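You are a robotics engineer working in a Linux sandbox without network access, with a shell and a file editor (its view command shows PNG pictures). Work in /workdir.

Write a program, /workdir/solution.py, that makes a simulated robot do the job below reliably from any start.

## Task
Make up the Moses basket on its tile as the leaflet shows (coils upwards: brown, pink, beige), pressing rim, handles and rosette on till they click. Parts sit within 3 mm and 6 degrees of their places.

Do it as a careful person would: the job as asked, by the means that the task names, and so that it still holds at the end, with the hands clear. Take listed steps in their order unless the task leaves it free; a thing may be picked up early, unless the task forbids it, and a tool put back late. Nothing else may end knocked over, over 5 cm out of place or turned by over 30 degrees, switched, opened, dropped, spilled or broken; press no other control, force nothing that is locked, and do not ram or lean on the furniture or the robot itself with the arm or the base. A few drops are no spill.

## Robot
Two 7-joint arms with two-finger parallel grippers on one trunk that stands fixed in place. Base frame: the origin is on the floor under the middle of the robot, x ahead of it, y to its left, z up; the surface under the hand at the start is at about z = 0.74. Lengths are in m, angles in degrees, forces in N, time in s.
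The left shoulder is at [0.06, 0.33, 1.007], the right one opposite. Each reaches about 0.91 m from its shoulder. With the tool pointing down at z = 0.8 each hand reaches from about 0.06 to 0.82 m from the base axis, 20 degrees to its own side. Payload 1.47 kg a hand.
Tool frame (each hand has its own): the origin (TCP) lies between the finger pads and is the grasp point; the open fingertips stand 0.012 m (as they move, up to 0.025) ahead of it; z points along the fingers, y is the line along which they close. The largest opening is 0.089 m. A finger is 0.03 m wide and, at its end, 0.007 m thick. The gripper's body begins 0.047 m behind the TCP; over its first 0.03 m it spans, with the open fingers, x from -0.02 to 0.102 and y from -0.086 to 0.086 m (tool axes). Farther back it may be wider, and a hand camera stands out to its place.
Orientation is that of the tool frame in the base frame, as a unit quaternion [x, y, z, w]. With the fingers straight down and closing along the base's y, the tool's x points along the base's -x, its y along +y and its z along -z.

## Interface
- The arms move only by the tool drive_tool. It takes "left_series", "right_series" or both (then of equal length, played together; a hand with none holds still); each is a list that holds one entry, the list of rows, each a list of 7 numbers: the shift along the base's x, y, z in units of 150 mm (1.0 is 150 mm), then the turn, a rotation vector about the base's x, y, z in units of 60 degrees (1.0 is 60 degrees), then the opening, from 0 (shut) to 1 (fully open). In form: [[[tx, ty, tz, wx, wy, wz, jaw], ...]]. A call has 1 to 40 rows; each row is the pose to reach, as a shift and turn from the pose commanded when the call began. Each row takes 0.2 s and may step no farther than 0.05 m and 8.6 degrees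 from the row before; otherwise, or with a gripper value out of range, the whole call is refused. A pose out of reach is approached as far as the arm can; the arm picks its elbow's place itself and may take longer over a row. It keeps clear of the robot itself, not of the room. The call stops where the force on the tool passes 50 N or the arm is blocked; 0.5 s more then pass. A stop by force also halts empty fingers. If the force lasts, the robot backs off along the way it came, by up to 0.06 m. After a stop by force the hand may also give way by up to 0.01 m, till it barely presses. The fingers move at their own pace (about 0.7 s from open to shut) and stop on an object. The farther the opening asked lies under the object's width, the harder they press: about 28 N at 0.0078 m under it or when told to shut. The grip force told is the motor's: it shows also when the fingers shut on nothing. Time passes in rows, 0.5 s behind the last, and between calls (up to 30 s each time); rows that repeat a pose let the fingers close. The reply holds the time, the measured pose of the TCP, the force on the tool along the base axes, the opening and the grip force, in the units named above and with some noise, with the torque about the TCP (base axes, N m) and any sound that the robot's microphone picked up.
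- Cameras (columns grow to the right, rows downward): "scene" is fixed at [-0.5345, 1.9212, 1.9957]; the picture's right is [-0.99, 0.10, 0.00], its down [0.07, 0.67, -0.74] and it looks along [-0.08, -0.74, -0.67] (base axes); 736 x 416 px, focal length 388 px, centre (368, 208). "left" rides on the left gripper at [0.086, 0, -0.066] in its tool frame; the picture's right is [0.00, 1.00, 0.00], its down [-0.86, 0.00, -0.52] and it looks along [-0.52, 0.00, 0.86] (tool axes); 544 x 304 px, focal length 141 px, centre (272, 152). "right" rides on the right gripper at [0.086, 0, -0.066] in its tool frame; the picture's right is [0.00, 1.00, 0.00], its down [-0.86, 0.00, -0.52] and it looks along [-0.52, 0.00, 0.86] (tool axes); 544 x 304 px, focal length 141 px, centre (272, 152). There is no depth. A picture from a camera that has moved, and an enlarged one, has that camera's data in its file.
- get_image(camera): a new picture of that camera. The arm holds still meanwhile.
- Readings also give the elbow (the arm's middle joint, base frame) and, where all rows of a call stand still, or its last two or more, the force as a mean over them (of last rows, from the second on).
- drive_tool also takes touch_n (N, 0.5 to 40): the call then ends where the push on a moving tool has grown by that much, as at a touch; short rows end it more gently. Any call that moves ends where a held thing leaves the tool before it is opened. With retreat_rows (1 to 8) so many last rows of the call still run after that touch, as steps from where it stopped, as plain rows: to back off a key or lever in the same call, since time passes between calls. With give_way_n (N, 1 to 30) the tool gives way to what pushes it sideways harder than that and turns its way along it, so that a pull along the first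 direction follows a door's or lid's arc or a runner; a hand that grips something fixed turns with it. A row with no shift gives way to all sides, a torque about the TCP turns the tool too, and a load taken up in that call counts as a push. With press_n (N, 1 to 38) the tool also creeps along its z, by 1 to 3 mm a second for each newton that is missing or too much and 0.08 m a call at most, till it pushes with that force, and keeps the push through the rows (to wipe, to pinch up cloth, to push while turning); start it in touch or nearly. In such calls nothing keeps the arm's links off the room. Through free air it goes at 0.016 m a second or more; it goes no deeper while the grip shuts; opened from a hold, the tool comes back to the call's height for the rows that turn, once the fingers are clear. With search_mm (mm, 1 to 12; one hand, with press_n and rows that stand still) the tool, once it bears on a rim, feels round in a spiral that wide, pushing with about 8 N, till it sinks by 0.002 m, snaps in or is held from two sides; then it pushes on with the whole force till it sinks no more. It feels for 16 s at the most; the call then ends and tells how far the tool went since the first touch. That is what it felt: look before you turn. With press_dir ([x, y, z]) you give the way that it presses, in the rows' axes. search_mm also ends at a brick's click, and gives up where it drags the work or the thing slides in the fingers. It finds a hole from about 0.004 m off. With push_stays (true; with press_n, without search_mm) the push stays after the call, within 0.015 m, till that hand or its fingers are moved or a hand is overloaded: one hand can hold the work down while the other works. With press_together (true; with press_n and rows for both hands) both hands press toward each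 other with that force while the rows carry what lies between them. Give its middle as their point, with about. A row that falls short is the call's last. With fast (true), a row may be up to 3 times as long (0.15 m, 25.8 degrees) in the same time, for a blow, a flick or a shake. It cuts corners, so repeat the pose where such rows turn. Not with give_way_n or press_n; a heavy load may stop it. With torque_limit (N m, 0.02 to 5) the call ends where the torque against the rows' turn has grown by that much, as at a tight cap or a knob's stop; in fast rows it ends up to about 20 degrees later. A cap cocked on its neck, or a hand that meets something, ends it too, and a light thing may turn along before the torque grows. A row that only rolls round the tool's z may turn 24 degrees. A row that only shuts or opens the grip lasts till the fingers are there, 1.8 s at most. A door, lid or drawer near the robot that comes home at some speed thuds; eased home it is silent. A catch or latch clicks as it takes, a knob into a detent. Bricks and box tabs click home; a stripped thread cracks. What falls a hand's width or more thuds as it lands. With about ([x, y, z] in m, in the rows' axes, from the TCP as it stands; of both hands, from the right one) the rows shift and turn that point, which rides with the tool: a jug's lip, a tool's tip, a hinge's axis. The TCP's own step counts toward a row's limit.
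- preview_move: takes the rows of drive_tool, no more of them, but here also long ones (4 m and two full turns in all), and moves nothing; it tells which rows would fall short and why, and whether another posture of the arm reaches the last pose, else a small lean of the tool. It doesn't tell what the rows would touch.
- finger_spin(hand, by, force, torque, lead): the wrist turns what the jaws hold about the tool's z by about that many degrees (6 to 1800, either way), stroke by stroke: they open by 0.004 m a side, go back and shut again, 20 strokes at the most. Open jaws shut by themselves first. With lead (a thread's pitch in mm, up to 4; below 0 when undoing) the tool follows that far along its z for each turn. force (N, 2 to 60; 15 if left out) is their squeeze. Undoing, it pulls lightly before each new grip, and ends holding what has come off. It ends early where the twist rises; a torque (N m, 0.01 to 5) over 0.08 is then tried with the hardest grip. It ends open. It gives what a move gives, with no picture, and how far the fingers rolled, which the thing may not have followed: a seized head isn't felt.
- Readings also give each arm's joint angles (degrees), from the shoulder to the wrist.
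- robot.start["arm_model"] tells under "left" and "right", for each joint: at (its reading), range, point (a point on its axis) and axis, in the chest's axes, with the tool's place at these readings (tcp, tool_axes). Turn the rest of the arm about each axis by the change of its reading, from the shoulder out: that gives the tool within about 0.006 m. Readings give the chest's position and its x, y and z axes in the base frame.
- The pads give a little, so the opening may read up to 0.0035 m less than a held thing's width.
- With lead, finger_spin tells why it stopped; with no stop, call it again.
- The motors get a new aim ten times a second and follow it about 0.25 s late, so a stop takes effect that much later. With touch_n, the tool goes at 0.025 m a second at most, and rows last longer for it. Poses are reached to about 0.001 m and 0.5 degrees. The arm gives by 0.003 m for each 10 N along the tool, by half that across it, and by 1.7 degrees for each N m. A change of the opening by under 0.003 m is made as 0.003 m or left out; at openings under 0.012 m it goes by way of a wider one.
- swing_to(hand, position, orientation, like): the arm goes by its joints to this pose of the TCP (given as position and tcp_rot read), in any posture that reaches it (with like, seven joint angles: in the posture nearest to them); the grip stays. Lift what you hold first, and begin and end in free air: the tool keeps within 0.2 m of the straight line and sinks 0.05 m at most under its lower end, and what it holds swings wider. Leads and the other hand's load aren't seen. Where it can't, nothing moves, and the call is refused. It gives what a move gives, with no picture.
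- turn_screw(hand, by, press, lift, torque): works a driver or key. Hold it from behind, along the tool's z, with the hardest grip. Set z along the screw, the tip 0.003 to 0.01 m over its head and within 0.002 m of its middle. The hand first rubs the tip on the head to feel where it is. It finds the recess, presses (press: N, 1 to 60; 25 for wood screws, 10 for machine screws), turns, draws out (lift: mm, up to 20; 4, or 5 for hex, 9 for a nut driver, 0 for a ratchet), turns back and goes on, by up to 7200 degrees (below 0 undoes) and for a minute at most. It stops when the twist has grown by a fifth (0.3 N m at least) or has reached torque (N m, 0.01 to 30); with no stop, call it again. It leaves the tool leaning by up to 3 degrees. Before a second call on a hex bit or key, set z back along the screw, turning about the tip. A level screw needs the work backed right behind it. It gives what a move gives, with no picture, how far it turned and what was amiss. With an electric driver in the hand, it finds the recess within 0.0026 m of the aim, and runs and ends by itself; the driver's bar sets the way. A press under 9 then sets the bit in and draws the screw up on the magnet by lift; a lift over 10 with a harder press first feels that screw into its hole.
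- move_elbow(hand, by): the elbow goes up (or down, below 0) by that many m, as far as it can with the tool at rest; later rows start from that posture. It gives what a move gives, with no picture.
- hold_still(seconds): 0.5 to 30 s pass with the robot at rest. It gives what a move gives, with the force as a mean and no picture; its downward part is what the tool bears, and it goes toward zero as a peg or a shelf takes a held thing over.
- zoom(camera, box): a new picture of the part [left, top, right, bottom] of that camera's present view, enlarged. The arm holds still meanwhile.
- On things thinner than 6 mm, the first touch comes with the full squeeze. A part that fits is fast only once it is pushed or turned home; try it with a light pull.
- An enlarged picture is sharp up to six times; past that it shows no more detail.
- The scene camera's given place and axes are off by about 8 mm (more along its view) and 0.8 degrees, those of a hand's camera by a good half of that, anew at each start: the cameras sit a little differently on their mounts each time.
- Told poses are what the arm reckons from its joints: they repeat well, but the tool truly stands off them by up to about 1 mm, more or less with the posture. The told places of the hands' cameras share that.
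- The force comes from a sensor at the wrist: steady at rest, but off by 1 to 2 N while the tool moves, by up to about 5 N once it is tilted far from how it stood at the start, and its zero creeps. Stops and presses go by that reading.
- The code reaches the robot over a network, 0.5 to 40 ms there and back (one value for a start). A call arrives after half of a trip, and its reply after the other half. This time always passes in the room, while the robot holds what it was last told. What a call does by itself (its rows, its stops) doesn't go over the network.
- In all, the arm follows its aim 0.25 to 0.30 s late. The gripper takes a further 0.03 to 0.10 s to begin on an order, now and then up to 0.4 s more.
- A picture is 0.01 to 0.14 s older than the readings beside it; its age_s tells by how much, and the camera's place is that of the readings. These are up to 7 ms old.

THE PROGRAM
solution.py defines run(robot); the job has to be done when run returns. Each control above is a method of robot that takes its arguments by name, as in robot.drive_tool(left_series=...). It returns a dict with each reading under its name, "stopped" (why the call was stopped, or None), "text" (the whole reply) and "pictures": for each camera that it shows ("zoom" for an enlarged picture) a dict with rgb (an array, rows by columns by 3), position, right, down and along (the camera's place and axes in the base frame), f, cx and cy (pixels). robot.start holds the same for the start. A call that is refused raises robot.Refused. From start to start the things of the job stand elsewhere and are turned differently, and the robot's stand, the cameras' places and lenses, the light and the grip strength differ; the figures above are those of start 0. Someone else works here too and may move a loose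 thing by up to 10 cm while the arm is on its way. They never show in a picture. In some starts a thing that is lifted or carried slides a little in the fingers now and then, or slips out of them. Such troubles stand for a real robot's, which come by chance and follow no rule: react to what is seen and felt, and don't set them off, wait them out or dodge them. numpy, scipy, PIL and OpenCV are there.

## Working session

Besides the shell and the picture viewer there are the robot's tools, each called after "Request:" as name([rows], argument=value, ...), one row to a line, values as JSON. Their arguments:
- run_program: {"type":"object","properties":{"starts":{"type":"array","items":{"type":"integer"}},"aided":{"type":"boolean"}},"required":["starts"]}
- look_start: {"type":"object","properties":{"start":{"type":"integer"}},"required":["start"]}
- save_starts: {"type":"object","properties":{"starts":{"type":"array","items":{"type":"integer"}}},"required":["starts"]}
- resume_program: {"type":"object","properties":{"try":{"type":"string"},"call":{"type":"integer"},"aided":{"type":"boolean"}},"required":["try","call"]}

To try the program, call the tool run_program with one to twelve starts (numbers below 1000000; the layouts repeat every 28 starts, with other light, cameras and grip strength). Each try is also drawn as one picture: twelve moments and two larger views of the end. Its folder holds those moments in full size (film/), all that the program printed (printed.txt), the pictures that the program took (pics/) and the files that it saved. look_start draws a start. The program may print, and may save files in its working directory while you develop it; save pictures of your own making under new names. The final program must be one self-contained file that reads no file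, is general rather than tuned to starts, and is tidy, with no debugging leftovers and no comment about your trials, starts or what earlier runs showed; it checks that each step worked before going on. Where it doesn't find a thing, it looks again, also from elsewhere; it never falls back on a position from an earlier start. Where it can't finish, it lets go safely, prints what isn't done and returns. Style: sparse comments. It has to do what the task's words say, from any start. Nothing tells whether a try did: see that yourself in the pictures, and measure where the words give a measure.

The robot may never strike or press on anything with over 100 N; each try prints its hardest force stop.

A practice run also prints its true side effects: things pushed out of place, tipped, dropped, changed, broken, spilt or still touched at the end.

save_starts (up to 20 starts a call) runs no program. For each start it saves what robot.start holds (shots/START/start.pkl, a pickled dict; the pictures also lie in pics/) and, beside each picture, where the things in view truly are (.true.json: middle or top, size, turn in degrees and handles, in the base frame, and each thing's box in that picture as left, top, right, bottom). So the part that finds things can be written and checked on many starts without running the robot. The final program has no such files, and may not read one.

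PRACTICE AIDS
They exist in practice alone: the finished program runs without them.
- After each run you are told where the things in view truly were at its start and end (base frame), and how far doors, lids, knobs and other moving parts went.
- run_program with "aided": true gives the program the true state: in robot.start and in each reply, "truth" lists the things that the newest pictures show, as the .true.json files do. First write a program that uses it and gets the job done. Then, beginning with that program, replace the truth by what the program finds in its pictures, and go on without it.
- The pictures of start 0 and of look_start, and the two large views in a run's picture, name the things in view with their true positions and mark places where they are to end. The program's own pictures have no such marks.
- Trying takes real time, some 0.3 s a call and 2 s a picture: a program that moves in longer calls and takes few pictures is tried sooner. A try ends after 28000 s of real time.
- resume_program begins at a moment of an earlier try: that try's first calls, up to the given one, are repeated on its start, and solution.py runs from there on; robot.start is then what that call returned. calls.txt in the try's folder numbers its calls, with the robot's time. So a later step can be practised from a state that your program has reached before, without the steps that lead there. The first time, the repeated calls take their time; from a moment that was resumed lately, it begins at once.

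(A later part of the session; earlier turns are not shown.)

```bash
cd /workdir && cat src/h_plan.py src/g_grips.py
```

```text
# ---------------------------------------------------------------- what is where, and what is free

def touches(tool, boxes, points):
    local = apply(inv(tool), points)
    local = local[(np.abs(local) < 0.12).all(1)]
    return any(((local > low) & (local < high)).all(1).any() for low, high in boxes)


def corners_of(tool, boxes):
    return apply(tool, np.vstack([box_corners(*box) for box in boxes]))


class Scene:
    """The parts and the bench as last seen, and the moves that they leave room for."""

    def __init__(self, hands):
        self.hands, self.parts = hands, kit()
        self.bench, self.failed = None, []

    def bodies(self, but=None):
        """Shapes and poses of the parts that lie about or are built in."""
        held = [hand.load[0] for hand in self.hands if hand.load]
        return [(p.shape, p.pose) for p in self.parts if p.pose is not None and p is not but and p not in held]

    def built(self):
        return [(part.shape, part.pose) for part in self.parts if part.placed]

    def things(self, but=None):
        return np.vstack([apply(pose, shape.cloud[::7]) for shape, pose in self.bodies(but)] + [self.bench.pins()])

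    def clearance(self, tool, opening):
        """How high the gripper is above the bench."""
        corners = corners_of(tool, gripper_boxes(opening, opening))
        return (corners[:, 2] - self.bench.height(corners)).min()

    def fits(self, tool, shut, wide, things, room=3 * MM, under=0.4 * MM):
        """Whether the gripper has room there, beside things and above the bench."""
        boxes, grow = gripper_boxes(shut, wide, under, True), min(room, 2.5 * MM)
        corners = corners_of(tool, boxes)
        return ((corners[:, 2] > self.bench.height(corners, grow)).all()
                and self.bench.before_leaflet(corners).min() > 6 * MM
                and not touches(tool, boxes, self.bench.edges(grow))
                and not touches(tool, gripper_boxes(shut, wide, room, True), things))

    def view_above(self, hand, tool):
        return next((lifted(tool, rise) for rise in (0.09, 0.06, 0.04) if hand.reaches(lifted(tool, rise))), None)

    def can_grip(self, hand, tool, grip, things, room=3 * MM, under=0.4 * MM):
        return (not any(gap(tool, T)[0] < 0.003 and gap(tool, T)[1] < 8 for T in self.failed)
                and self.fits(tool, grip.width, grip.wide, things, room, under)
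                and hand.reaches(tool) and self.view_above(hand, tool) is not None)

    def seat(self, part):
        """Where a part goes; one that has yet to click stands a little proud."""
        lining = self.parts[0]
        seat = (lining.pose if lining.placed and part is not lining else self.bench.tile) @ part.seat
        return lifted(seat, PROUD) if part.click and not part.clicked else seat

    def off_seat(self, part, pose=None):
        """A part's pose relative to its seat, about its middle."""
        seat, middle = self.seat(part), shift(*part.shape.middle)
        return inv(seat @ middle) @ part.nearest(part.pose if pose is None else pose, seat) @ middle

    def fitters(self, part):
        tool = self.seat(part) @ fitting_grips(part)[0].tool
        return [hand for hand in self.hands if hand.reaches(tool, lifted(tool, 0.07))]

    def takers(self, part):
        """Hands and grips that lead to the seat, a handle's by way of the other hand."""
        fitters = self.fitters(part)
        ways = [(hand, grip) for hand in fitters for grip in fitting_grips(part)]
        if part.shape is HANDLE:
            ways += [(hand, PASSING_GRIP) for hand in self.hands[::-1] if set(fitters) - {hand}]
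        return ways

    def direct(self, part, pose, takers, things, room=3 * MM):
        """A hand, a pose of the part and a grip with which it can be taken from there and fitted."""
        for (hand, grip), T in itertools.product(takers, part.alike(pose)):
            tool = T @ grip.tool
            if tool[2, 2] < -0.75 and self.can_grip(hand, tool, grip, things, room):
                return hand, T, grip
        return None

    def free_spots(self, part, near, things):
        """Flat places with room round them, as (x, y), the handiest first."""
        reach = part.shape.radius + 0.025
        xy = np.mgrid[0.36:0.74:0.02, -0.44:0.45:0.02].reshape(2, -1).T
        ring_ = reach * np.exp(1j * np.linspace(0, 2 * np.pi, 24))[:, None].view(float)
        ground = self.bench.height(np.pad(xy[:, None] + ring_, ((0, 0), (0, 0), (0, 1))))
        on_board = np.abs(ground - self.bench.board[2, 3]).max(1) < MM
        on_table = np.abs(ground - self.bench.table).max(1) < MM
        good = (on_board | on_table) & self.bench.holds(xy) & (cKDTree(things[:, :2]).query(xy)[0] > reach)
        pale = part.colour in ('white', 'beige')
        cost = (np.linalg.norm(xy - near, axis=1) + 0.7 * np.linalg.norm(xy - self.bench.tile[:2, 3], axis=1)
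                + (0.6 if pale else 0.1) * on_table)
        return xy[good][np.argsort(cost[good])]

    def better_place(self, hand, part, held, grip, things, anywhere=False):
        """Where a hand can lay down a part, held like that, so that it can be fitted from there."""
        takers = self.takers(part)
        stances = [T for lying in (part.lying, np.eye(4))[:1 + (part.shape is HANDLE)] for T in part.alike(lying)]
        stances = [T for T in stances if (T @ inv(held))[2, 2] < -0.5][:1]
        if not stances or (stances[0] @ inv(held))[2, 0] < -0.56:
            return None
        fingers = corners_of(stances[0] @ inv(held), gripper_boxes(grip.width, grip.width + 0.008))
        if fingers[:, 2].min() < apply(stances[0], part.shape.points)[:, 2].min() - 2 * MM:
            return None
        spots = self.free_spots(part, hand.pose[:2, 3] if hand.load else part.pose[:2, 3], things)
        for xy in spots[np.linalg.norm(spots - hand.chain.shoulder[:2], axis=1) < 0.8][:150]:
            if not (anywhere or any(np.linalg.norm(xy - h.chain.shoulder[:2]) < 0.68 for h, _ in takers)):
                continue
            now = hand.pose if hand.load else part.pose @ inv(held)
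            poses = [self.bench.rest(part, xy, yaw, stances[0]) for yaw in range(0, 360, 30)]
            for T in sorted(poses, key=lambda T: gap(T @ inv(held), now)[1]):
                tool = T @ inv(held)
                if (hand.reaches(tool, lifted(tool, 0.06))
                        and self.fits(tool, grip.width, grip.width + 0.008, things, under=-2 * MM)
                        and (anywhere or all(self.direct(part, level(*xy + off, 0, yaw) @ shift(*-xy) @ T, takers, things)
                                             for off, yaw in ((0.008, 15), (-0.008, -15), (0, 0))))):
                    return T
        return None

    def plan(self, part):
        """How to take a part: hand, the part's pose, grip, and whether it can be fitted in that grip."""
        things, takers, own = self.things(part), self.takers(part), apply(part.pose, part.shape.cloud[::3])
        hands = sorted(self.hands, key=lambda hand: np.linalg.norm(part.pose[:3, 3] - hand.chain.shoulder))

        def possible(grips, room):
            for grip, hand in itertools.product(grips, hands):
                tool = part.pose @ grip.tool
                if (self.can_grip(hand, tool, grip, things, room)
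                        and not touches(tool, gripper_boxes(grip.wide, grip.wide, 0.7 * MM), own)):
                    yield hand, grip

        grips = list(loose_grips(part))
        for room in (3 * MM, 1.5 * MM, 0.3 * MM)[:2 if part.shape is HANDLE else 3]:
            way = self.direct(part, part.pose, takers, things, room)
            if way:
                return *way, True
            for hand, grip in possible(grips, room):
                if self.better_place(hand, part, inv(grip.tool), grip, things) is not None:
                    return hand, part.pose, grip, False
        grips.sort(key=lambda grip: round(righting(part, inv(grip.tool))[0] / 10))
        return next(((hand, part.pose, grip, False) for hand, grip in possible(grips, 1.5 * MM)), None)

    def stroke(self, starts, motion, things, room=MM):
        """A hand and the first of some poses from which its shut fingers can make a motion."""
        for tool, hand in itertools.product(starts, self.hands):
            path = [tool] + between(tool, motion @ tool, 0.005)
            if (all(self.fits(T, 0, 0, things, room) for T in path)
                    and hand.reaches(tool, path[-1], lifted(tool, 0.06))):
                return hand, tool
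        return None

    def plan_push(self, part):
        """How to push a part that cannot be gripped to where it has more room: hand, tool pose and motion."""
        things, points, middle = self.things(part), apply(part.pose, part.shape.cloud[::5]), part.middle()
        near, around = cKDTree(things), cKDTree(np.vstack([things, self.bench.edges(0)])[:, :2])
        least, ways = min(near.query(points)[0].min(), 3 * MM) - 0.5 * MM, []
        for yaw, length in itertools.product(range(0, 360, 15), (0.03, 0.015)):
            frame = level(*middle[:2], 0, yaw)
            way, local = length * frame[:3, 0], apply(inv(frame), points)
            path = np.vstack([points + share * way for share in np.linspace(0.1, 1, 8)])
            if (self.bench.height(path) < path[:, 2] + 2 * MM).all() and near.query(path)[0].min() > least:
                gain = min(around.query((points + way)[:, :2])[0].min(), 0.02) - 0.1 * way[0]
                for aside in np.arange(-0.02, 0.021, 0.004):
                    met = local[np.abs(local[:, 1] - aside) < 0.016]
                    if (np.abs(local[:, 1] - aside) < 0.009).any():
                        behind = apply(frame, (met[:, 0].min() - 0.012, aside, 0))
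                        behind[2] = max(met[:, 2].min(), self.bench.height(behind[None])[0]) + MM
                        ways.append((gain - 0.4 * abs(aside), behind, yaw, shift(*way * (1 + 0.005 / length))))
        for _, behind, yaw, motion in sorted(ways, key=lambda way: -way[0]):
            found = self.stroke([fingers_at(behind, yaw + turned_) for turned_ in (90, -90)], motion, things, 2 * MM)
            if found and behind[2] < points[:, 2].max() - 4 * MM:
                return *found, motion
        return None

    def route(self, hand, target):
        """Poses that take a hand up, across and down to a target, no higher than need be."""
        start, things = hand.aim, self.things()
        spin = hand.spin_to(target)
        if spin is None:
            return None
        middle = (start[:3, 3] + target[:3, 3]) / 2 - hand.chain.shoulder
        via = hand.chain.shoulder + middle * min(1.0, 0.52 / np.linalg.norm(middle[:2]))
        lowest = min(start[2, 3], target[2, 3])
        for rise in (0.0, 0.015, 0.03, 0.05, 0.075, 0.1, 0.14, 0.2):
            A, B = (at_height(T, max(T[2, 3], lowest + rise)) for T in (start, target))
            C, D = (shift(*(np.r_[via[:2], max(A[2, 3], B[2, 3])] - T[:3, 3])) @ T for T in (A, B))
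            for turning in (spin, spin - 360 * np.sign(spin)):
                for across in (between(A, B, 0.035, turning),
                               between(A, C, 0.035) + between(C, D, spin=turning) + between(D, B, 0.035)):
                    if self.passable(hand, [A] + across, things):
                        return between(start, A) + across + between(B, target, 0.03)
        return None

    def passable(self, hand, poses, things):
        tree = cKDTree(things) if hand.load else None
        shut, wide = sorted((hand.opening, hand.opening if hand.load else hand.asked))
        for A, B in zip(poses, poses[1:]):
            for T in between(A, B, 0.012):
                if not self.fits(T, shut, wide, things, 5 * MM, 4 * MM):
                    return False
                if hand.load:
                    points = apply(T @ hand.load[1], hand.load[0].shape.cloud[::9])
                    if ((points[:, 2] - self.bench.height(points)).min() < 4 * MM
                            or tree.query(points, distance_upper_bound=4 * MM)[0].min() < 1):
                        return False
        roll = hand.joints[6]
        for T in poses:
            q = hand.chain.solve(T, margin=2.0)
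            if q is None or abs(q[6] - roll) > 2.0:
                return False
            roll = q[6]
        return True


# ---------------------------------------------------------------- grips

class Grip:
    """The tool's pose in a part's frame, the part's width there and the opening to come in with.

    Built in a frame, in mm: the pads meet at x and their lowest corner is at the height tips.
    """

    def __init__(self, x, tips, width, pitch=0.0, spare=12.0, frame=turn('z', 180)):
        self.width, self.wide, self.pitch = width * MM, min((width + spare) * MM, WIDEST), pitch
        slope, depth = np.tan(np.radians(abs(pitch))) + 1e-9, max(-tips, 3.0)
        ahead = (min(30 / np.hypot(1, slope), (depth - 1.2 * np.hypot(1, slope)) / slope) - depth * slope) / 2
        side = 1 if pitch >= 0 else -1
        self.tool = (frame @ shift((x - side * ahead) * MM, 0, tips * MM) @ down(0, pitch)
                     @ shift(-side * 0.015, 0, -fingertip(self.width)))


def fitting_grips(part):
    """Upright grips, the camera at the foot end, that leave the fingers clear of the basket."""
    shape = part.shape
    width, top = 2 * shape.high[1] / MM, shape.high[2] / MM
    if shape is ROSETTE:
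        return [Grip(0, 2.0, 12)]
    if shape is HANDLE:
        return [Grip(0, 10.8, 3.6, spare=10)]
    if shape is HOOD:
        return [Grip(2, 1.9, width)]
    if shape is LINING:
        return [Grip(0, 18.0, 44, spare=16)]
    if part.bedding:
        return [Grip(0, top - 6.0, width)]
    return [Grip(0, 1.5, width), Grip(0, 3.0, width, spare=7)]


PASSING_GRIP = Grip(-7, -3.0, 28.2, spare=8, frame=turn('y', -90) @ turn('x', 90))


def pinches(part):
    """Where else a part can be pinched, the surest places first: (point, closing direction, width) in mm."""
    shape = part.shape
    length, width, top = 2 * shape.high[0] / MM, 2 * shape.high[1] / MM, shape.high[2] / MM
    along, across = np.eye(3)[:2]
    if shape is HANDLE:
        flat = np.cross(UP, part.pose[2, :3]) + 0.1 * across * (abs(part.pose[2, 2]) > 0.9)
        return [[((0, 0, 4.5), along, 28.2)], [((0, 0, 20), across, 3.6)],
                [((x, 0, 4.5), flat / np.linalg.norm(flat), 8.2) for x in (10, -10)]]
    if shape is ROSETTE:
        ways = [turn('z', yaw)[:3, 0] for yaw in range(0, 180, 10)]
        steepness = [abs(part.pose[2, :3] @ way) for way in ways]
        return [[((0, 0, 5.5), way, 12) for way, steep in zip(ways, steepness) if steep < min(steepness) + 0.1]]
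    if shape is HOOD:
        return [[((0, 0, 4.5), across, width)],
                [((0, -2 * side, 9.5), turn('x', 8 * side)[:3, 1], 51.0) for side in (1, -1)]]
    if part.bedding:
        return [[((0, 0, top / 2), across, width)], [((0, 0, top / 2), along, length)]]
    a, b, z, width = (42.5, 20.5, 33, 44) if shape is LINING else (
        (length / 2 + 44.8) / 2, (width / 2 + 22.8) / 2, 4.0, width)
    wall = []
    for t in np.radians(np.arange(0, 360, 30)):
        c, s = np.cos(t), np.sin(t)
        r = (abs(c) ** 2.4 + abs(s) ** 2.4) ** (-1 / 2.4)
        normal = np.array([np.sign(c) * abs(c) ** 1.4 / a, np.sign(s) * abs(s) ** 1.4 / b, 0])
        wall.append(((a * r * c, b * r * s, z), normal / np.linalg.norm(normal), width / 2 - 19))
    return [[((0, 0, z), across, width)], wall]


def loose_grips(part):
    """Any grip that will do to move a part from where it lies, the simplest first."""
    depths = {LINING: (9.0,), HANDLE: (3.6,), HOOD: (3.4, 2.6), ROSETTE: (4.6, 3.0)}.get(
        part.shape, (5.5, 3.5, 2.0) if part.bedding else (3.0, 1.5))
    for group, aside in itertools.product(pinches(part), (0, 7, -7, 3, -3, 11, -11)):
        for pitch in (0, -12, 12, -22, 22, -32, 30, -42, -55)[:1 if group[0][2] == 8.2 else 3 if aside else None]:
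            for (point, closing, width), flip in itertools.product(group, (1, -1)):
                y = flip * part.pose[:3, :3] @ closing
                if abs(y[2]) < 0.55:
                    x = np.cross(y, UP) / np.linalg.norm(y[:2])
                    frame = shift(*apply(part.pose, np.array(point) * MM))
                    frame[:3, :3] = np.c_[x, y, np.cross(x, y)]
                    for depth, spare in itertools.product(depths, (4.0,) if width == 8.2 else (12.0, 6.0)):
                        yield Grip(aside, -depth, width, pitch, spare, inv(part.pose) @ frame)


def righting(part, held):
    """How far a held part is still tipped at the tool's best pitch, and that pitch."""
    return min((part.askew(down(0, pitch) @ held), pitch) for pitch in range(-55, 31, 5))


def fingers_at(point, yaw, pitch=0.0):
    """Tool pose with the shut fingertips at a point: their middle, or if they lean their lower edge."""
    return shift(*point) @ down(yaw, pitch) @ shift(-0.015 * np.sign(pitch), 0, -fingertip(0))
```

```bash
cd /workdir && cat src/e_parts.py
```

```text
# ---------------------------------------------------------------- the kit, as on the leaflet

class Part:
    """seat: its place on the tile (x points to the foot end); period: the turn that leaves it alike;
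    lying: how it lies when loose; entry: how far above its seat it meets the pins or the lining."""

    def __init__(self, name, shape, colour, seat, period=180, lying=np.eye(4), click=False):
        self.name, self.shape, self.colour, self.period, self.click = name, shape, colour, period, click
        self.seat = shift(*np.array(seat) * MM)
        self.lying = lying
        self.bedding = name in ('mattress', 'quilt', 'pillow')
        self.coil = name.endswith('coil')
        guide = 5.0 if shape is LINING else LINING_TOP if seat[2] < RIM_TOP else PIN_TOP
        self.entry = (guide - seat[2]) * MM - click * PROUD
        self.pose, self.lost, self.placed, self.clicked = None, True, False, False

    def alike(self, pose):
        return [pose @ turn('z', yaw) for yaw in range(0, 360, self.period)]

    def nearest(self, pose, to):
        return min(self.alike(pose), key=lambda T: gap(T, to)[1])

    def middle(self, pose=None):
        return apply(self.pose if pose is None else pose, self.shape.middle)

    def askew(self, pose):
        """By how many degrees a pose is tipped from the way the part lies."""
        return min(tilt_of(T @ inv(self.lying)) for T in self.alike(pose)[:2])


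LINING_TOP, RIM_TOP, PIN_TOP = 39.5, 39.6, 45.6
PROUD = 1.3 * MM
RIM_PINS = [(x, side * y) for x, y in ((-27.0, 23.4), (-10.0, 26.05), (10.0, 26.05)) for side in (1, -1)]
RIM_PINS.append((49.3, 0.0))

TILE = Shape(slab(75, 55, 10, 'marble'), *[pin((x, 0), 0, 2.0, 5.0, 1.2, 1.5, 'brass') for x in (-22, 22)])
BOARD = Shape(slab(390, 160, 9, 'green'), *[pin((x, -110), 0) for x in (-300, -280, 280, 300)])
LINING = Shape(oval([(0, 0, 0), (46.4, 24.3, 0), (47.4, 25.3, 1), (47.4, 25.3, 4.5), (46.4, 24.3, 5.5),
                     (44, 22, 5.5), (44, 22, 21), (44, 22, 37), (42.6, 20.6, 39.3), (41.2, 19.2, 39.3),
                     (41, 19, 21), (41, 19, 5), (0, 0, 5)], 'brown', 2.4))
RIM = Shape(ring(53.07, 29.66, 44.8, 22.8, 7.2, 2.4, 0.3, 'brown'), *[pin(at, 7.2) for at in RIM_PINS])
HOOD = Shape(bead((0, 23.35)), bead((0, -23.35)), canopy(23.64, 9.06, 23.12, 24.57, 0.87, -12.31, 2.07))
HANDLE = Shape(bead((10, 0)), bead((-10, 0)), arch(9.85, 9.0, 14.63, 25.78, 1.79))
ROSETTE = Shape(turned([(0, 0), (6, 0), (6, 6), (6.1, 9), (4, 10.2), (2, 11.3), (0, 11.5)], 'blue'))


def coil(a, b, colour):
    return Shape(ring(a, b, 44.8, 22.8, 8.1, 2.4, 0.3, colour))


def kit():
    return [
        Part('lining', LINING, 'brown', (0, 0, 0)),
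        Part('brown coil', coil(48.87, 26.81, 'brown'), 'brown', (0, 0, 4.9)),
        Part('pink coil', coil(50.2, 27.72, 'pink'), 'pink', (0, 0, 13.9)),
        Part('beige coil', coil(51.36, 28.53, 'beige'), 'beige', (0, 0, 22.9)),
        Part('rim', RIM, 'brown', (0, 0, 32.4), 360, click=True),
        Part('mattress', Shape(cushion(40, 18, 18.6, 2.44, 2.2, 'white')), 'white', (0, 0, 5)),
        Part('quilt', Shape(cushion(22.85, 16.38, 8.7, 3.68, 2, 'gingham')), 'gingham', (9.3, 0, 23.6)),
        Part('pillow', Shape(cushion(7.92, 12.3, 10, 3.9, 2.5, 'white')), 'white', (-26.7, 0, 23.6)),
        Part('hood', HOOD, 'ribbed', (-27, 0, RIM_TOP), 360, turn('y', -4.5)),
        Part('first handle', HANDLE, 'twine', (0, 26.05, RIM_TOP), 180, turn('x', 98), True),
        Part('second handle', HANDLE, 'twine', (0, -26.05, RIM_TOP), 180, turn('x', 98), True),
        Part('rosette', ROSETTE, 'blue', (49.3, 0, RIM_TOP), 30, click=True)]


class Bench:
    """The table, the board and the tile that the parts lie on."""

    def __init__(self, board, tile=None):
        self.board, self.tile = board, tile
        self.table = board[2, 3] + BOARD.low[2]

    def slabs(self):
        return [(shape, pose) for shape, pose in ((BOARD, self.board), (TILE, self.tile)) if pose is not None]

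    def height(self, points, grow=0.0):
        z = np.full(points.shape[:-1], self.table)
        for shape, pose in self.slabs():
            z[(np.abs(apply(inv(pose), points)[..., :2]) < shape.high[:2] + grow).all(-1)] = pose[2, 3]
        return z

    def edges(self, grow):
        """Points along the upper edges of the board and the tile."""
        s = np.linspace(0, 1, 200)[:, None, None]
        rounds = [apply(pose, shape.points[2:16:4] + grow * np.sign(shape.points[2:16:4]))
                  for shape, pose in self.slabs()]
        return np.vstack([(c + s * (np.roll(c, 1, 0) - c)).reshape(-1, 3) for c in rounds])

    def sunk(self, part, pose):
        points = apply(pose, part.shape.points)
        return (self.height(points, -3 * MM) - points[:, 2]).max()

    def pins(self):
        return np.vstack([apply(pose, shape.points[16:]) for shape, pose in self.slabs()])

    def before_leaflet(self, points):
        """How far points are in front of the leaflet, which leans back behind the board."""
        local = apply(inv(self.board), points)
        return BOARD.high[1] + 0.012 + 0.6 * np.maximum(local[..., 2], 0) - local[..., 1]

    def holds(self, xy):
        """Which places are on or near the board, where parts may lie."""
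        local = apply(inv(self.board), np.c_[xy, np.zeros(len(xy))])
        return (np.abs(local[:, 0]) < BOARD.high[0] + 0.15) & (np.abs(local[:, 1] + 0.12) < BOARD.high[1] + 0.12)

    def rest(self, part, xy, yaw, lying=None):
        """How a part lies with its middle there: flat, or leaning on an edge."""
        T = turn('z', yaw) @ (part.lying if lying is None else lying) @ shift(*-part.shape.middle)
        points, at = apply(T, part.shape.points[::1 + len(part.shape.points) // 300]), np.r_[xy, 0.0]
        leans = np.eye(3)[None]
        if np.ptp(self.height(points + at)) > 0:
            ways = np.radians(yaw_of(self.board) + np.arange(0, 360, 22.5))
            axes = np.c_[np.cos(ways), np.sin(ways), 0 * ways]
            leans = Rotation.from_rotvec(np.outer(np.radians(np.arange(0, 42, 2.0)), axes).reshape(-1, 3)).as_matrix()
        points = points @ leans.transpose(0, 2, 1) + at
        heights = (self.height(points) - points[..., 2]).max(1)
        best = np.argmin(heights)
        pose = shift(*xy, heights[best])
        pose[:3, :3] = leans[best]
        return pose @ T

    def settle(self, part, pose):
        """The pose nearest to this one in which the part lies flat, or None if it could not lie flat there."""
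        pose = min(part.alike(pose), key=lambda T: tilt_of(T @ inv(part.lying)))
        flat = self.rest(part, part.middle(pose)[:2], yaw_of(pose @ inv(part.lying)))
        distance, angle = gap(flat @ shift(*part.shape.middle), pose @ shift(*part.shape.middle))
        return flat if tilt_of(flat @ inv(part.lying)) < 0.1 and distance < 0.004 and angle < 10 else None


# ---------------------------------------------------------------- finding parts by colour and silhouette

UNSEEN = (0.25, 0.4)
WARM, PINK = {'brown', 'beige', 'wood'}, {'pink', 'gingham'}
LOOKS_LIKE = dict(brown=WARM, beige=WARM, twine=WARM, pink=PINK, gingham=PINK, ribbed=WARM | PINK)


def ramp(values, low, high):
    return np.clip((values - low) / (high - low), 0, 1)


def evidence(picture, colour):
    """How much each pixel looks like a colour, and how little like the ground round such a part."""
    shade = tone(cv2.GaussianBlur(picture.rgb, (0, 0), 1.0), 1.0) - picture.cast
    light, red, blue = np.moveaxis(shade, -1, 0)
    pink = ramp(red + 0.55 * blue, 0.07, 0.15)
    green = ramp(-red, 0.02, 0.11)
    warmth = red - blue + 0.3 * (np.log(140) - light)
    warm = ramp(warmth, 0.22, 0.38) * (1 - pink) * (1 - green)
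    like = {'green': green * ramp(-blue, 0.03, 0.09),
            'blue': ramp(blue - red, 0.04, 0.14) * ramp(blue, -0.08, -0.02),
            'pink': ramp(red + 0.55 * blue, 0.1, 0.3),
            'gingham': pink,
            'ribbed': np.minimum(pink + 0.8 * warm, 1),
            'white': (1 - green) * (1 - pink) * (1 - ramp(warmth, 0.3, 0.45)),
            'beige': warm * (1 - 0.5 * ramp(warmth, 0.6, 0.8)),
            'brown': warm * ramp(warmth, 0.25, 0.6),
            'twine': warm}[colour]
    both = np.stack([like, 1 - green if colour == 'white' else like], -1)
    return np.where(picture.finger_mask()[..., None], UNSEEN, both).astype(np.float32)


def tinted(picture, part, bench):
    """For a white part: the picture with the tile and the table painted green, but for what stands out on them.

    The mattress stands out by its stripes, the pillow by being lighter than what is round it.
    """
    if part.colour != 'white' or not part.bedding:
        return picture
    if part.name in picture.tints:
        return picture.tints[part.name]
    eye = picture.camera[:3, 3]
    pixels = np.moveaxis(np.indices(picture.size[::-1])[::-1], 0, -1)
    rays = np.dstack([(pixels - picture.centre) / picture.f, np.ones(pixels.shape[:2])]) @ picture.camera[:3, :3].T
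    off_board = False
    for _, slab_ in bench.slabs():
        ranges = (eye[2] - slab_[2, 3]) / np.maximum(-rays[..., 2:], 0.1)
        off_board |= np.abs(bench.height(eye + ranges * rays) - bench.board[2, 3]) > MM
    scale = picture.f * MM / np.median(ranges)
    pale = evidence(picture, 'white')[..., 0]
    core = cv2.erode((pale > 0.8).astype(np.float32), np.ones((3, 3)))
    light = tone(cv2.GaussianBlur(picture.rgb, (0, 0), 0.5 * scale), 1.0)[..., 0]

    def mean(values, mm):
        return cv2.GaussianBlur(values * core, (0, 0), mm * scale) / (cv2.GaussianBlur(core, (0, 0), mm * scale) + 1e-3)

    if part.name == 'pillow':
        cue = ramp(mean(light, 1.0) - mean(light, 10), 0.03, 0.1)
        cue = cv2.dilate(cue, cv2.getStructuringElement(cv2.MORPH_ELLIPSE, (2 * int(scale + 0.5) + 1,) * 2))
    else:
        cue = ramp(np.sqrt(mean((light - mean(light, 1.7)) ** 2, 2.2)), 0.04, 0.06)
    share = (off_board * pale * (1 - cue))[..., None]
    green = np.exp(np.log(100) + np.array([-0.19 + picture.cast[1], 0, -0.17 + picture.cast[2]])) - 8
    painted = picture.tints[part.name] = copy.copy(picture)
    painted.rgb = (picture.rgb * (1 - share) + green * share).astype(np.float32)
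    return painted


def on_plane(picture, points, z):
    """Where the rays to some points meet a level plane."""
    eye = picture.camera[:3, 3]
    return eye[:2] + (points[:, :2] - eye[:2]) * (eye[2] - z) / (eye[2] - points[:, 2:])


def plan_view(picture, image, centre, half, z, cell):
    """Evidence as maps of a level plane, indexed [x, y], and the place of their first cell."""
    x, y = (c + cell * np.arange(-int(h / cell), int(h / cell) + 1) for c, h in zip(centre, half))
    uv = picture.project(np.stack(np.broadcast_arrays(x[:, None], y[None], z), -1))
    maps = np.where(picture.inside(uv)[..., None], picture.sample(uv, image), UNSEEN)
    return maps.astype(np.float32), np.array([x[0], y[0]])


def stencil(xy, cell):
    """Weights for a silhouette and, negative, for a band round it, and the place of their first cell."""
    corner = xy.min(0) - 6 * cell
    cells = np.round((xy - corner) / cell).astype(int)
    inside = np.zeros(cells.max(0) + 7, np.uint8)
    inside[cells[:, 0], cells[:, 1]] = 1
    away = cv2.distanceTransform(1 - inside, cv2.DIST_L2, 3) * cell
    band = (away > 1.1 * MM) & (away < 5 * MM)
    return np.stack([inside / inside.sum(), band / -band.sum()], -1).astype(np.float32), corner


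def spot(part, picture, bench, count=3):
    """The likeliest poses of a part in a picture, as (score, pose), best first."""
    image, shape = evidence(tinted(picture, part, bench), part.colour), part.shape
    z = bench.board[2, 3] + np.ptp(apply(part.lying, shape.points)[:, 2]) / 2
    low, high = picture.ground(z)
    cell = (2 if shape.radius > 0.03 else 1.5) * MM
    maps, corner = plan_view(picture, image, (low + high) / 2, (high - low) / 2 + shape.radius + 0.015, z, cell)
    yaws = np.arange(0, {HANDLE: 360, RIM: 180, ROSETTE: 1}.get(shape, part.period), 15)
    best = np.zeros(maps.shape[:2], np.float32)
    for yaw in yaws:
        weights, start = stencil(apply(turn('z', yaw) @ part.lying, shape.cloud - shape.middle)[:, :2], cell)
        scores = cv2.matchTemplate(maps, weights, cv2.TM_CCORR)
        i, j = np.round(-start / cell).astype(int)
        window = best[i:i + scores.shape[0], j:j + scores.shape[1]]
        np.maximum(window, scores, out=window)
    peaks = np.argwhere((best == ndimage.maximum_filter(best, int(0.8 * shape.radius / cell))) & (best > 0.2))
    peaks = corner + cell * peaks[np.argsort(-best[peaks[:, 0], peaks[:, 1]])]
    found = []
    for xy in peaks[bench.holds(peaks)][:count]:
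        maps, first = plan_view(picture, image, xy, (shape.radius + 0.07,) * 2, z, MM)

        def slide(xy, yaw, reach):
            weights, start = stencil(on_plane(picture, apply(bench.rest(part, xy, yaw), shape.cloud), z), MM)
            low = np.round((start - first) / MM).astype(int) - reach
            high = low + weights.shape[:2] + 2 * reach
            if min(low) < 0 or (high > maps.shape[:2]).any():
                return 0.0, xy, yaw
            scores = cv2.matchTemplate(maps[low[0]:high[0], low[1]:high[1]], weights, cv2.TM_CCORR)
            _, score, _, at = cv2.minMaxLoc(scores)
            return score, xy + first + (low + at[::-1]) * MM - start, yaw

        score, at, yaw = max((slide(xy, yaw, 14) for yaw in yaws), key=lambda r: r[0])
        for step in (6, 2):
            score, at, yaw = max((slide(at, yaw + d, 5) for d in (0, -step, step)), key=lambda r: r[0])
        found.append((score, bench.rest(part, at, yaw)))
    return sorted(found, key=lambda r: -r[0])


def rim_way(rim, pictures):
    """The rim's pose, or that turned about, by which has light where the pins at its two ends should be."""
    def light(pose):
        tips = apply(pose, [(x * MM, y * MM, 0.0117) for x, y in RIM_PINS if abs(x) > 20])
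        return sum(np.log(p.sample(p.project(tips)[None], cv2.blur(p.rgb, (3, 3))) + 8).sum() for p in pictures)

    return max((rim, rim @ turn('z', 180)), key=light)


def footprint(shape, pose):
    return cv2.convexHull((apply(pose, shape.points)[:, :2] / MM).astype(np.float32))


def overlap(one, two):
    return cv2.intersectConvexConvex(one, two)[0] > 0.25 * min(cv2.contourArea(one), cv2.contourArea(two))


def sort_out(parts, pictures, bench, taken):
    """Gives each part the pose that explains the pictures best, no two on the same spot."""
    seen, choices = {}, [(0.0, [], list(taken))]
    for part in parts:
        if part.shape not in seen:
            found = sorted((r for p in pictures for r in spot(part, p, bench)), key=lambda r: -r[0])
            seen[part.shape] = [(score, T, footprint(part.shape, T)) for score, T in found[:10] if score > 0.3]
        grown = [(total, poses + [None], spots) for total, poses, spots in choices]
        grown += [(total + score, poses + [T], spots + [area])
                  for total, poses, spots in choices for score, T, area in seen[part.shape]
                  if not any(overlap(area, other) for other in spots)]
        choices = sorted(grown, key=lambda c: -c[0])[:150]
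    return choices[0][1]


def known_scene(picture, bodies):
    """Which of some bodies each pixel shows (-1: none), and about how far away."""
    to_camera = inv(picture.camera)
    faces = [apply(to_camera @ pose, shape.points)[shape.quads] for shape, pose in bodies] + [np.ones((1, 4, 3))]
    owner = np.repeat(np.r_[:len(bodies), -1], [len(f) for f in faces])
    faces = np.vstack(faces)
    depths = faces[:, :, 2].mean(1)
    ids = paint(picture.size, picture.pixels(faces[:-1]), depths[:-1], np.arange(len(faces) - 1))
    return owner[ids], depths[ids].astype(np.float32)


def traces(part, picture, bodies, points):
    """How much a picture speaks for (up to 1) or against (down to -1) a part being at some points."""
    like = evidence(picture, part.colour)[..., 0]
    owner, depth = known_scene(picture, bodies)
    votes = 2 * like - 1
    twins = [i for i, (shape, _) in enumerate(bodies) if set(shape.colours) & LOOKS_LIKE.get(part.colour, set())]
    mask = cv2.dilate(np.isin(owner, twins).astype(np.uint8), np.ones((7, 7), np.uint8)) > 0
    votes[mask] = np.minimum(votes[mask], 0)
    votes[picture.finger_mask() > 0] = 0
    local = apply(inv(picture.camera), points)
    uv = picture.pixels(local)
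    votes, depth = np.moveaxis(picture.sample(uv, np.stack([votes, depth], -1)), -1, 0)
    return votes * (picture.inside(uv) & (local[..., 2] < depth + 0.004))


def guesses(part, pictures, bench, bodies, near, count=6):
    """Poses of a part, however it may have fallen, that best suit its colour in several pictures."""
    cell, shape, rng = 2 * MM, part.shape, np.random.default_rng(0)
    half = 0.09 + shape.radius
    corner = np.r_[near[:2] - half, bench.table - cell]
    size = np.array([int(2 * half / cell)] * 2 + [55])
    grid = corner + cell * np.indices(size, np.float32).reshape(3, -1, size[2]).transpose(1, 2, 0)
    volume = np.mean([traces(part, tinted(p, part, bench), bodies, grid) for p in pictures], 0)
    volume[grid[..., 2] < bench.height(grid[:, :1]) - MM] = -1
    volume = volume.reshape(size)
    points = shape.cloud[rng.choice(len(shape.cloud), 90, replace=False)] - shape.middle
    seeds = np.argwhere(volume > 0.5 * volume.max())
    if volume.max() < 0.2:
        return []

    def scores(turns, middles):
        cells = np.round((points @ turns.as_matrix().transpose(0, 2, 1) + middles[:, None] - corner) / cell)
        return volume[tuple(np.clip(cells.astype(int), 0, size - 1).transpose(2, 0, 1))].mean(1)

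    def tumbled(n, spread):
        return Rotation.from_rotvec(rng.normal(size=(n, 3)) * spread)

    n = 60000
    turns = (tumbled(n, rng.choice([0.05, 0.3, 2.0], (n, 1))) * tumbled(n, (0, 0, 9))
             * Rotation.from_matrix(part.lying[:3, :3]))
    middles = corner + cell * rng.choice(seeds, n) - turns.apply(rng.choice(points, n))
    best = np.argsort(-scores(turns, middles))[:150]
    turns, middles = turns[best], middles[best]
    for step in 5 * MM * 0.85 ** np.arange(12):
        parents = np.repeat(np.arange(150), 30)
        own = np.tile(np.arange(30) > 0, 150)[:, None] * step
        turns = tumbled(len(parents), own / shape.radius) * turns[parents]
        middles = middles[parents] + rng.normal(size=(len(parents), 3)) * own * 0.6
        marks = scores(turns, middles).reshape(150, 30)
        best = 30 * np.arange(150) + marks.argmax(1)
        turns, middles, marks = turns[best], middles[best], marks.max(1)
    found = []
    for i in np.argsort(-marks):
        pose = twist(np.r_[middles[i], turns[i].as_rotvec()])
        if (part.bedding or part.coil) and pose[2, 2] < 0:
            pose = pose @ turn('x', 180)
        pose = pose @ shift(*-shape.middle)
        distinct = (gap(part.nearest(pose, T), T) for T in found)
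        if marks[i] > 0 and all(distance > 0.005 or angle > 20 for distance, angle in distinct):
            found.append(pose)
    return found[:count]


def find_board(pictures, z):
    """The pose of the green board, its y axis pointing away from the robot."""
    cell, green = 3 * MM, 0.0
    for picture in pictures:
        maps, corner = plan_view(picture, evidence(picture, 'green'), (0.6, 0.0), (0.4, 0.8), z, cell)
        green = np.maximum(green, maps[..., 0])
    labels, count = ndimage.label(ndimage.binary_opening(green > 0.6, iterations=2))
    if count:
        cells = np.argwhere(labels == 1 + np.argmax(np.bincount(labels.ravel())[1:]))
        centre, size, angle = cv2.minAreaRect(cells.astype(np.float32))
        if np.allclose(np.sort(size)[::-1] * cell, 2 * BOARD.high[:2], atol=0.04):
            return level(*(corner + cell * np.array(centre)), z, wrap(angle + 90 * (size[0] > size[1]), 180) - 90)
    return None


def calibrate(pictures, tile, z_slack):
    """Finds how a camera sits on its mount, and the tile's pose, from views of the tile."""
    slack = np.r_[[6 * MM] * 3, np.radians([0.7] * 3), 0.02, 0.02, z_slack, np.radians([0.03, 0.03, 5])]

    def place(v):
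        for picture in pictures:
            picture.camera = picture.told @ twist(v[:6] * slack[:6])
        return tile @ twist(v[6:] * slack[6:])

    v, quality = np.zeros(12), 0.0
    for reach in (14, 8, 4, 2, 1.2, 0.8, 0.8):
        only = ('marble', 'brass') if reach < 3 else ('marble',)
        matches = [match(TILE, place(v), p, reach * MM, only=only) for p in pictures]
        v, quality = adjust(v, place, [m for m in matches if m], reach, 2.0)
    return twist(v[:6] * slack[:6]), place(v), quality
```

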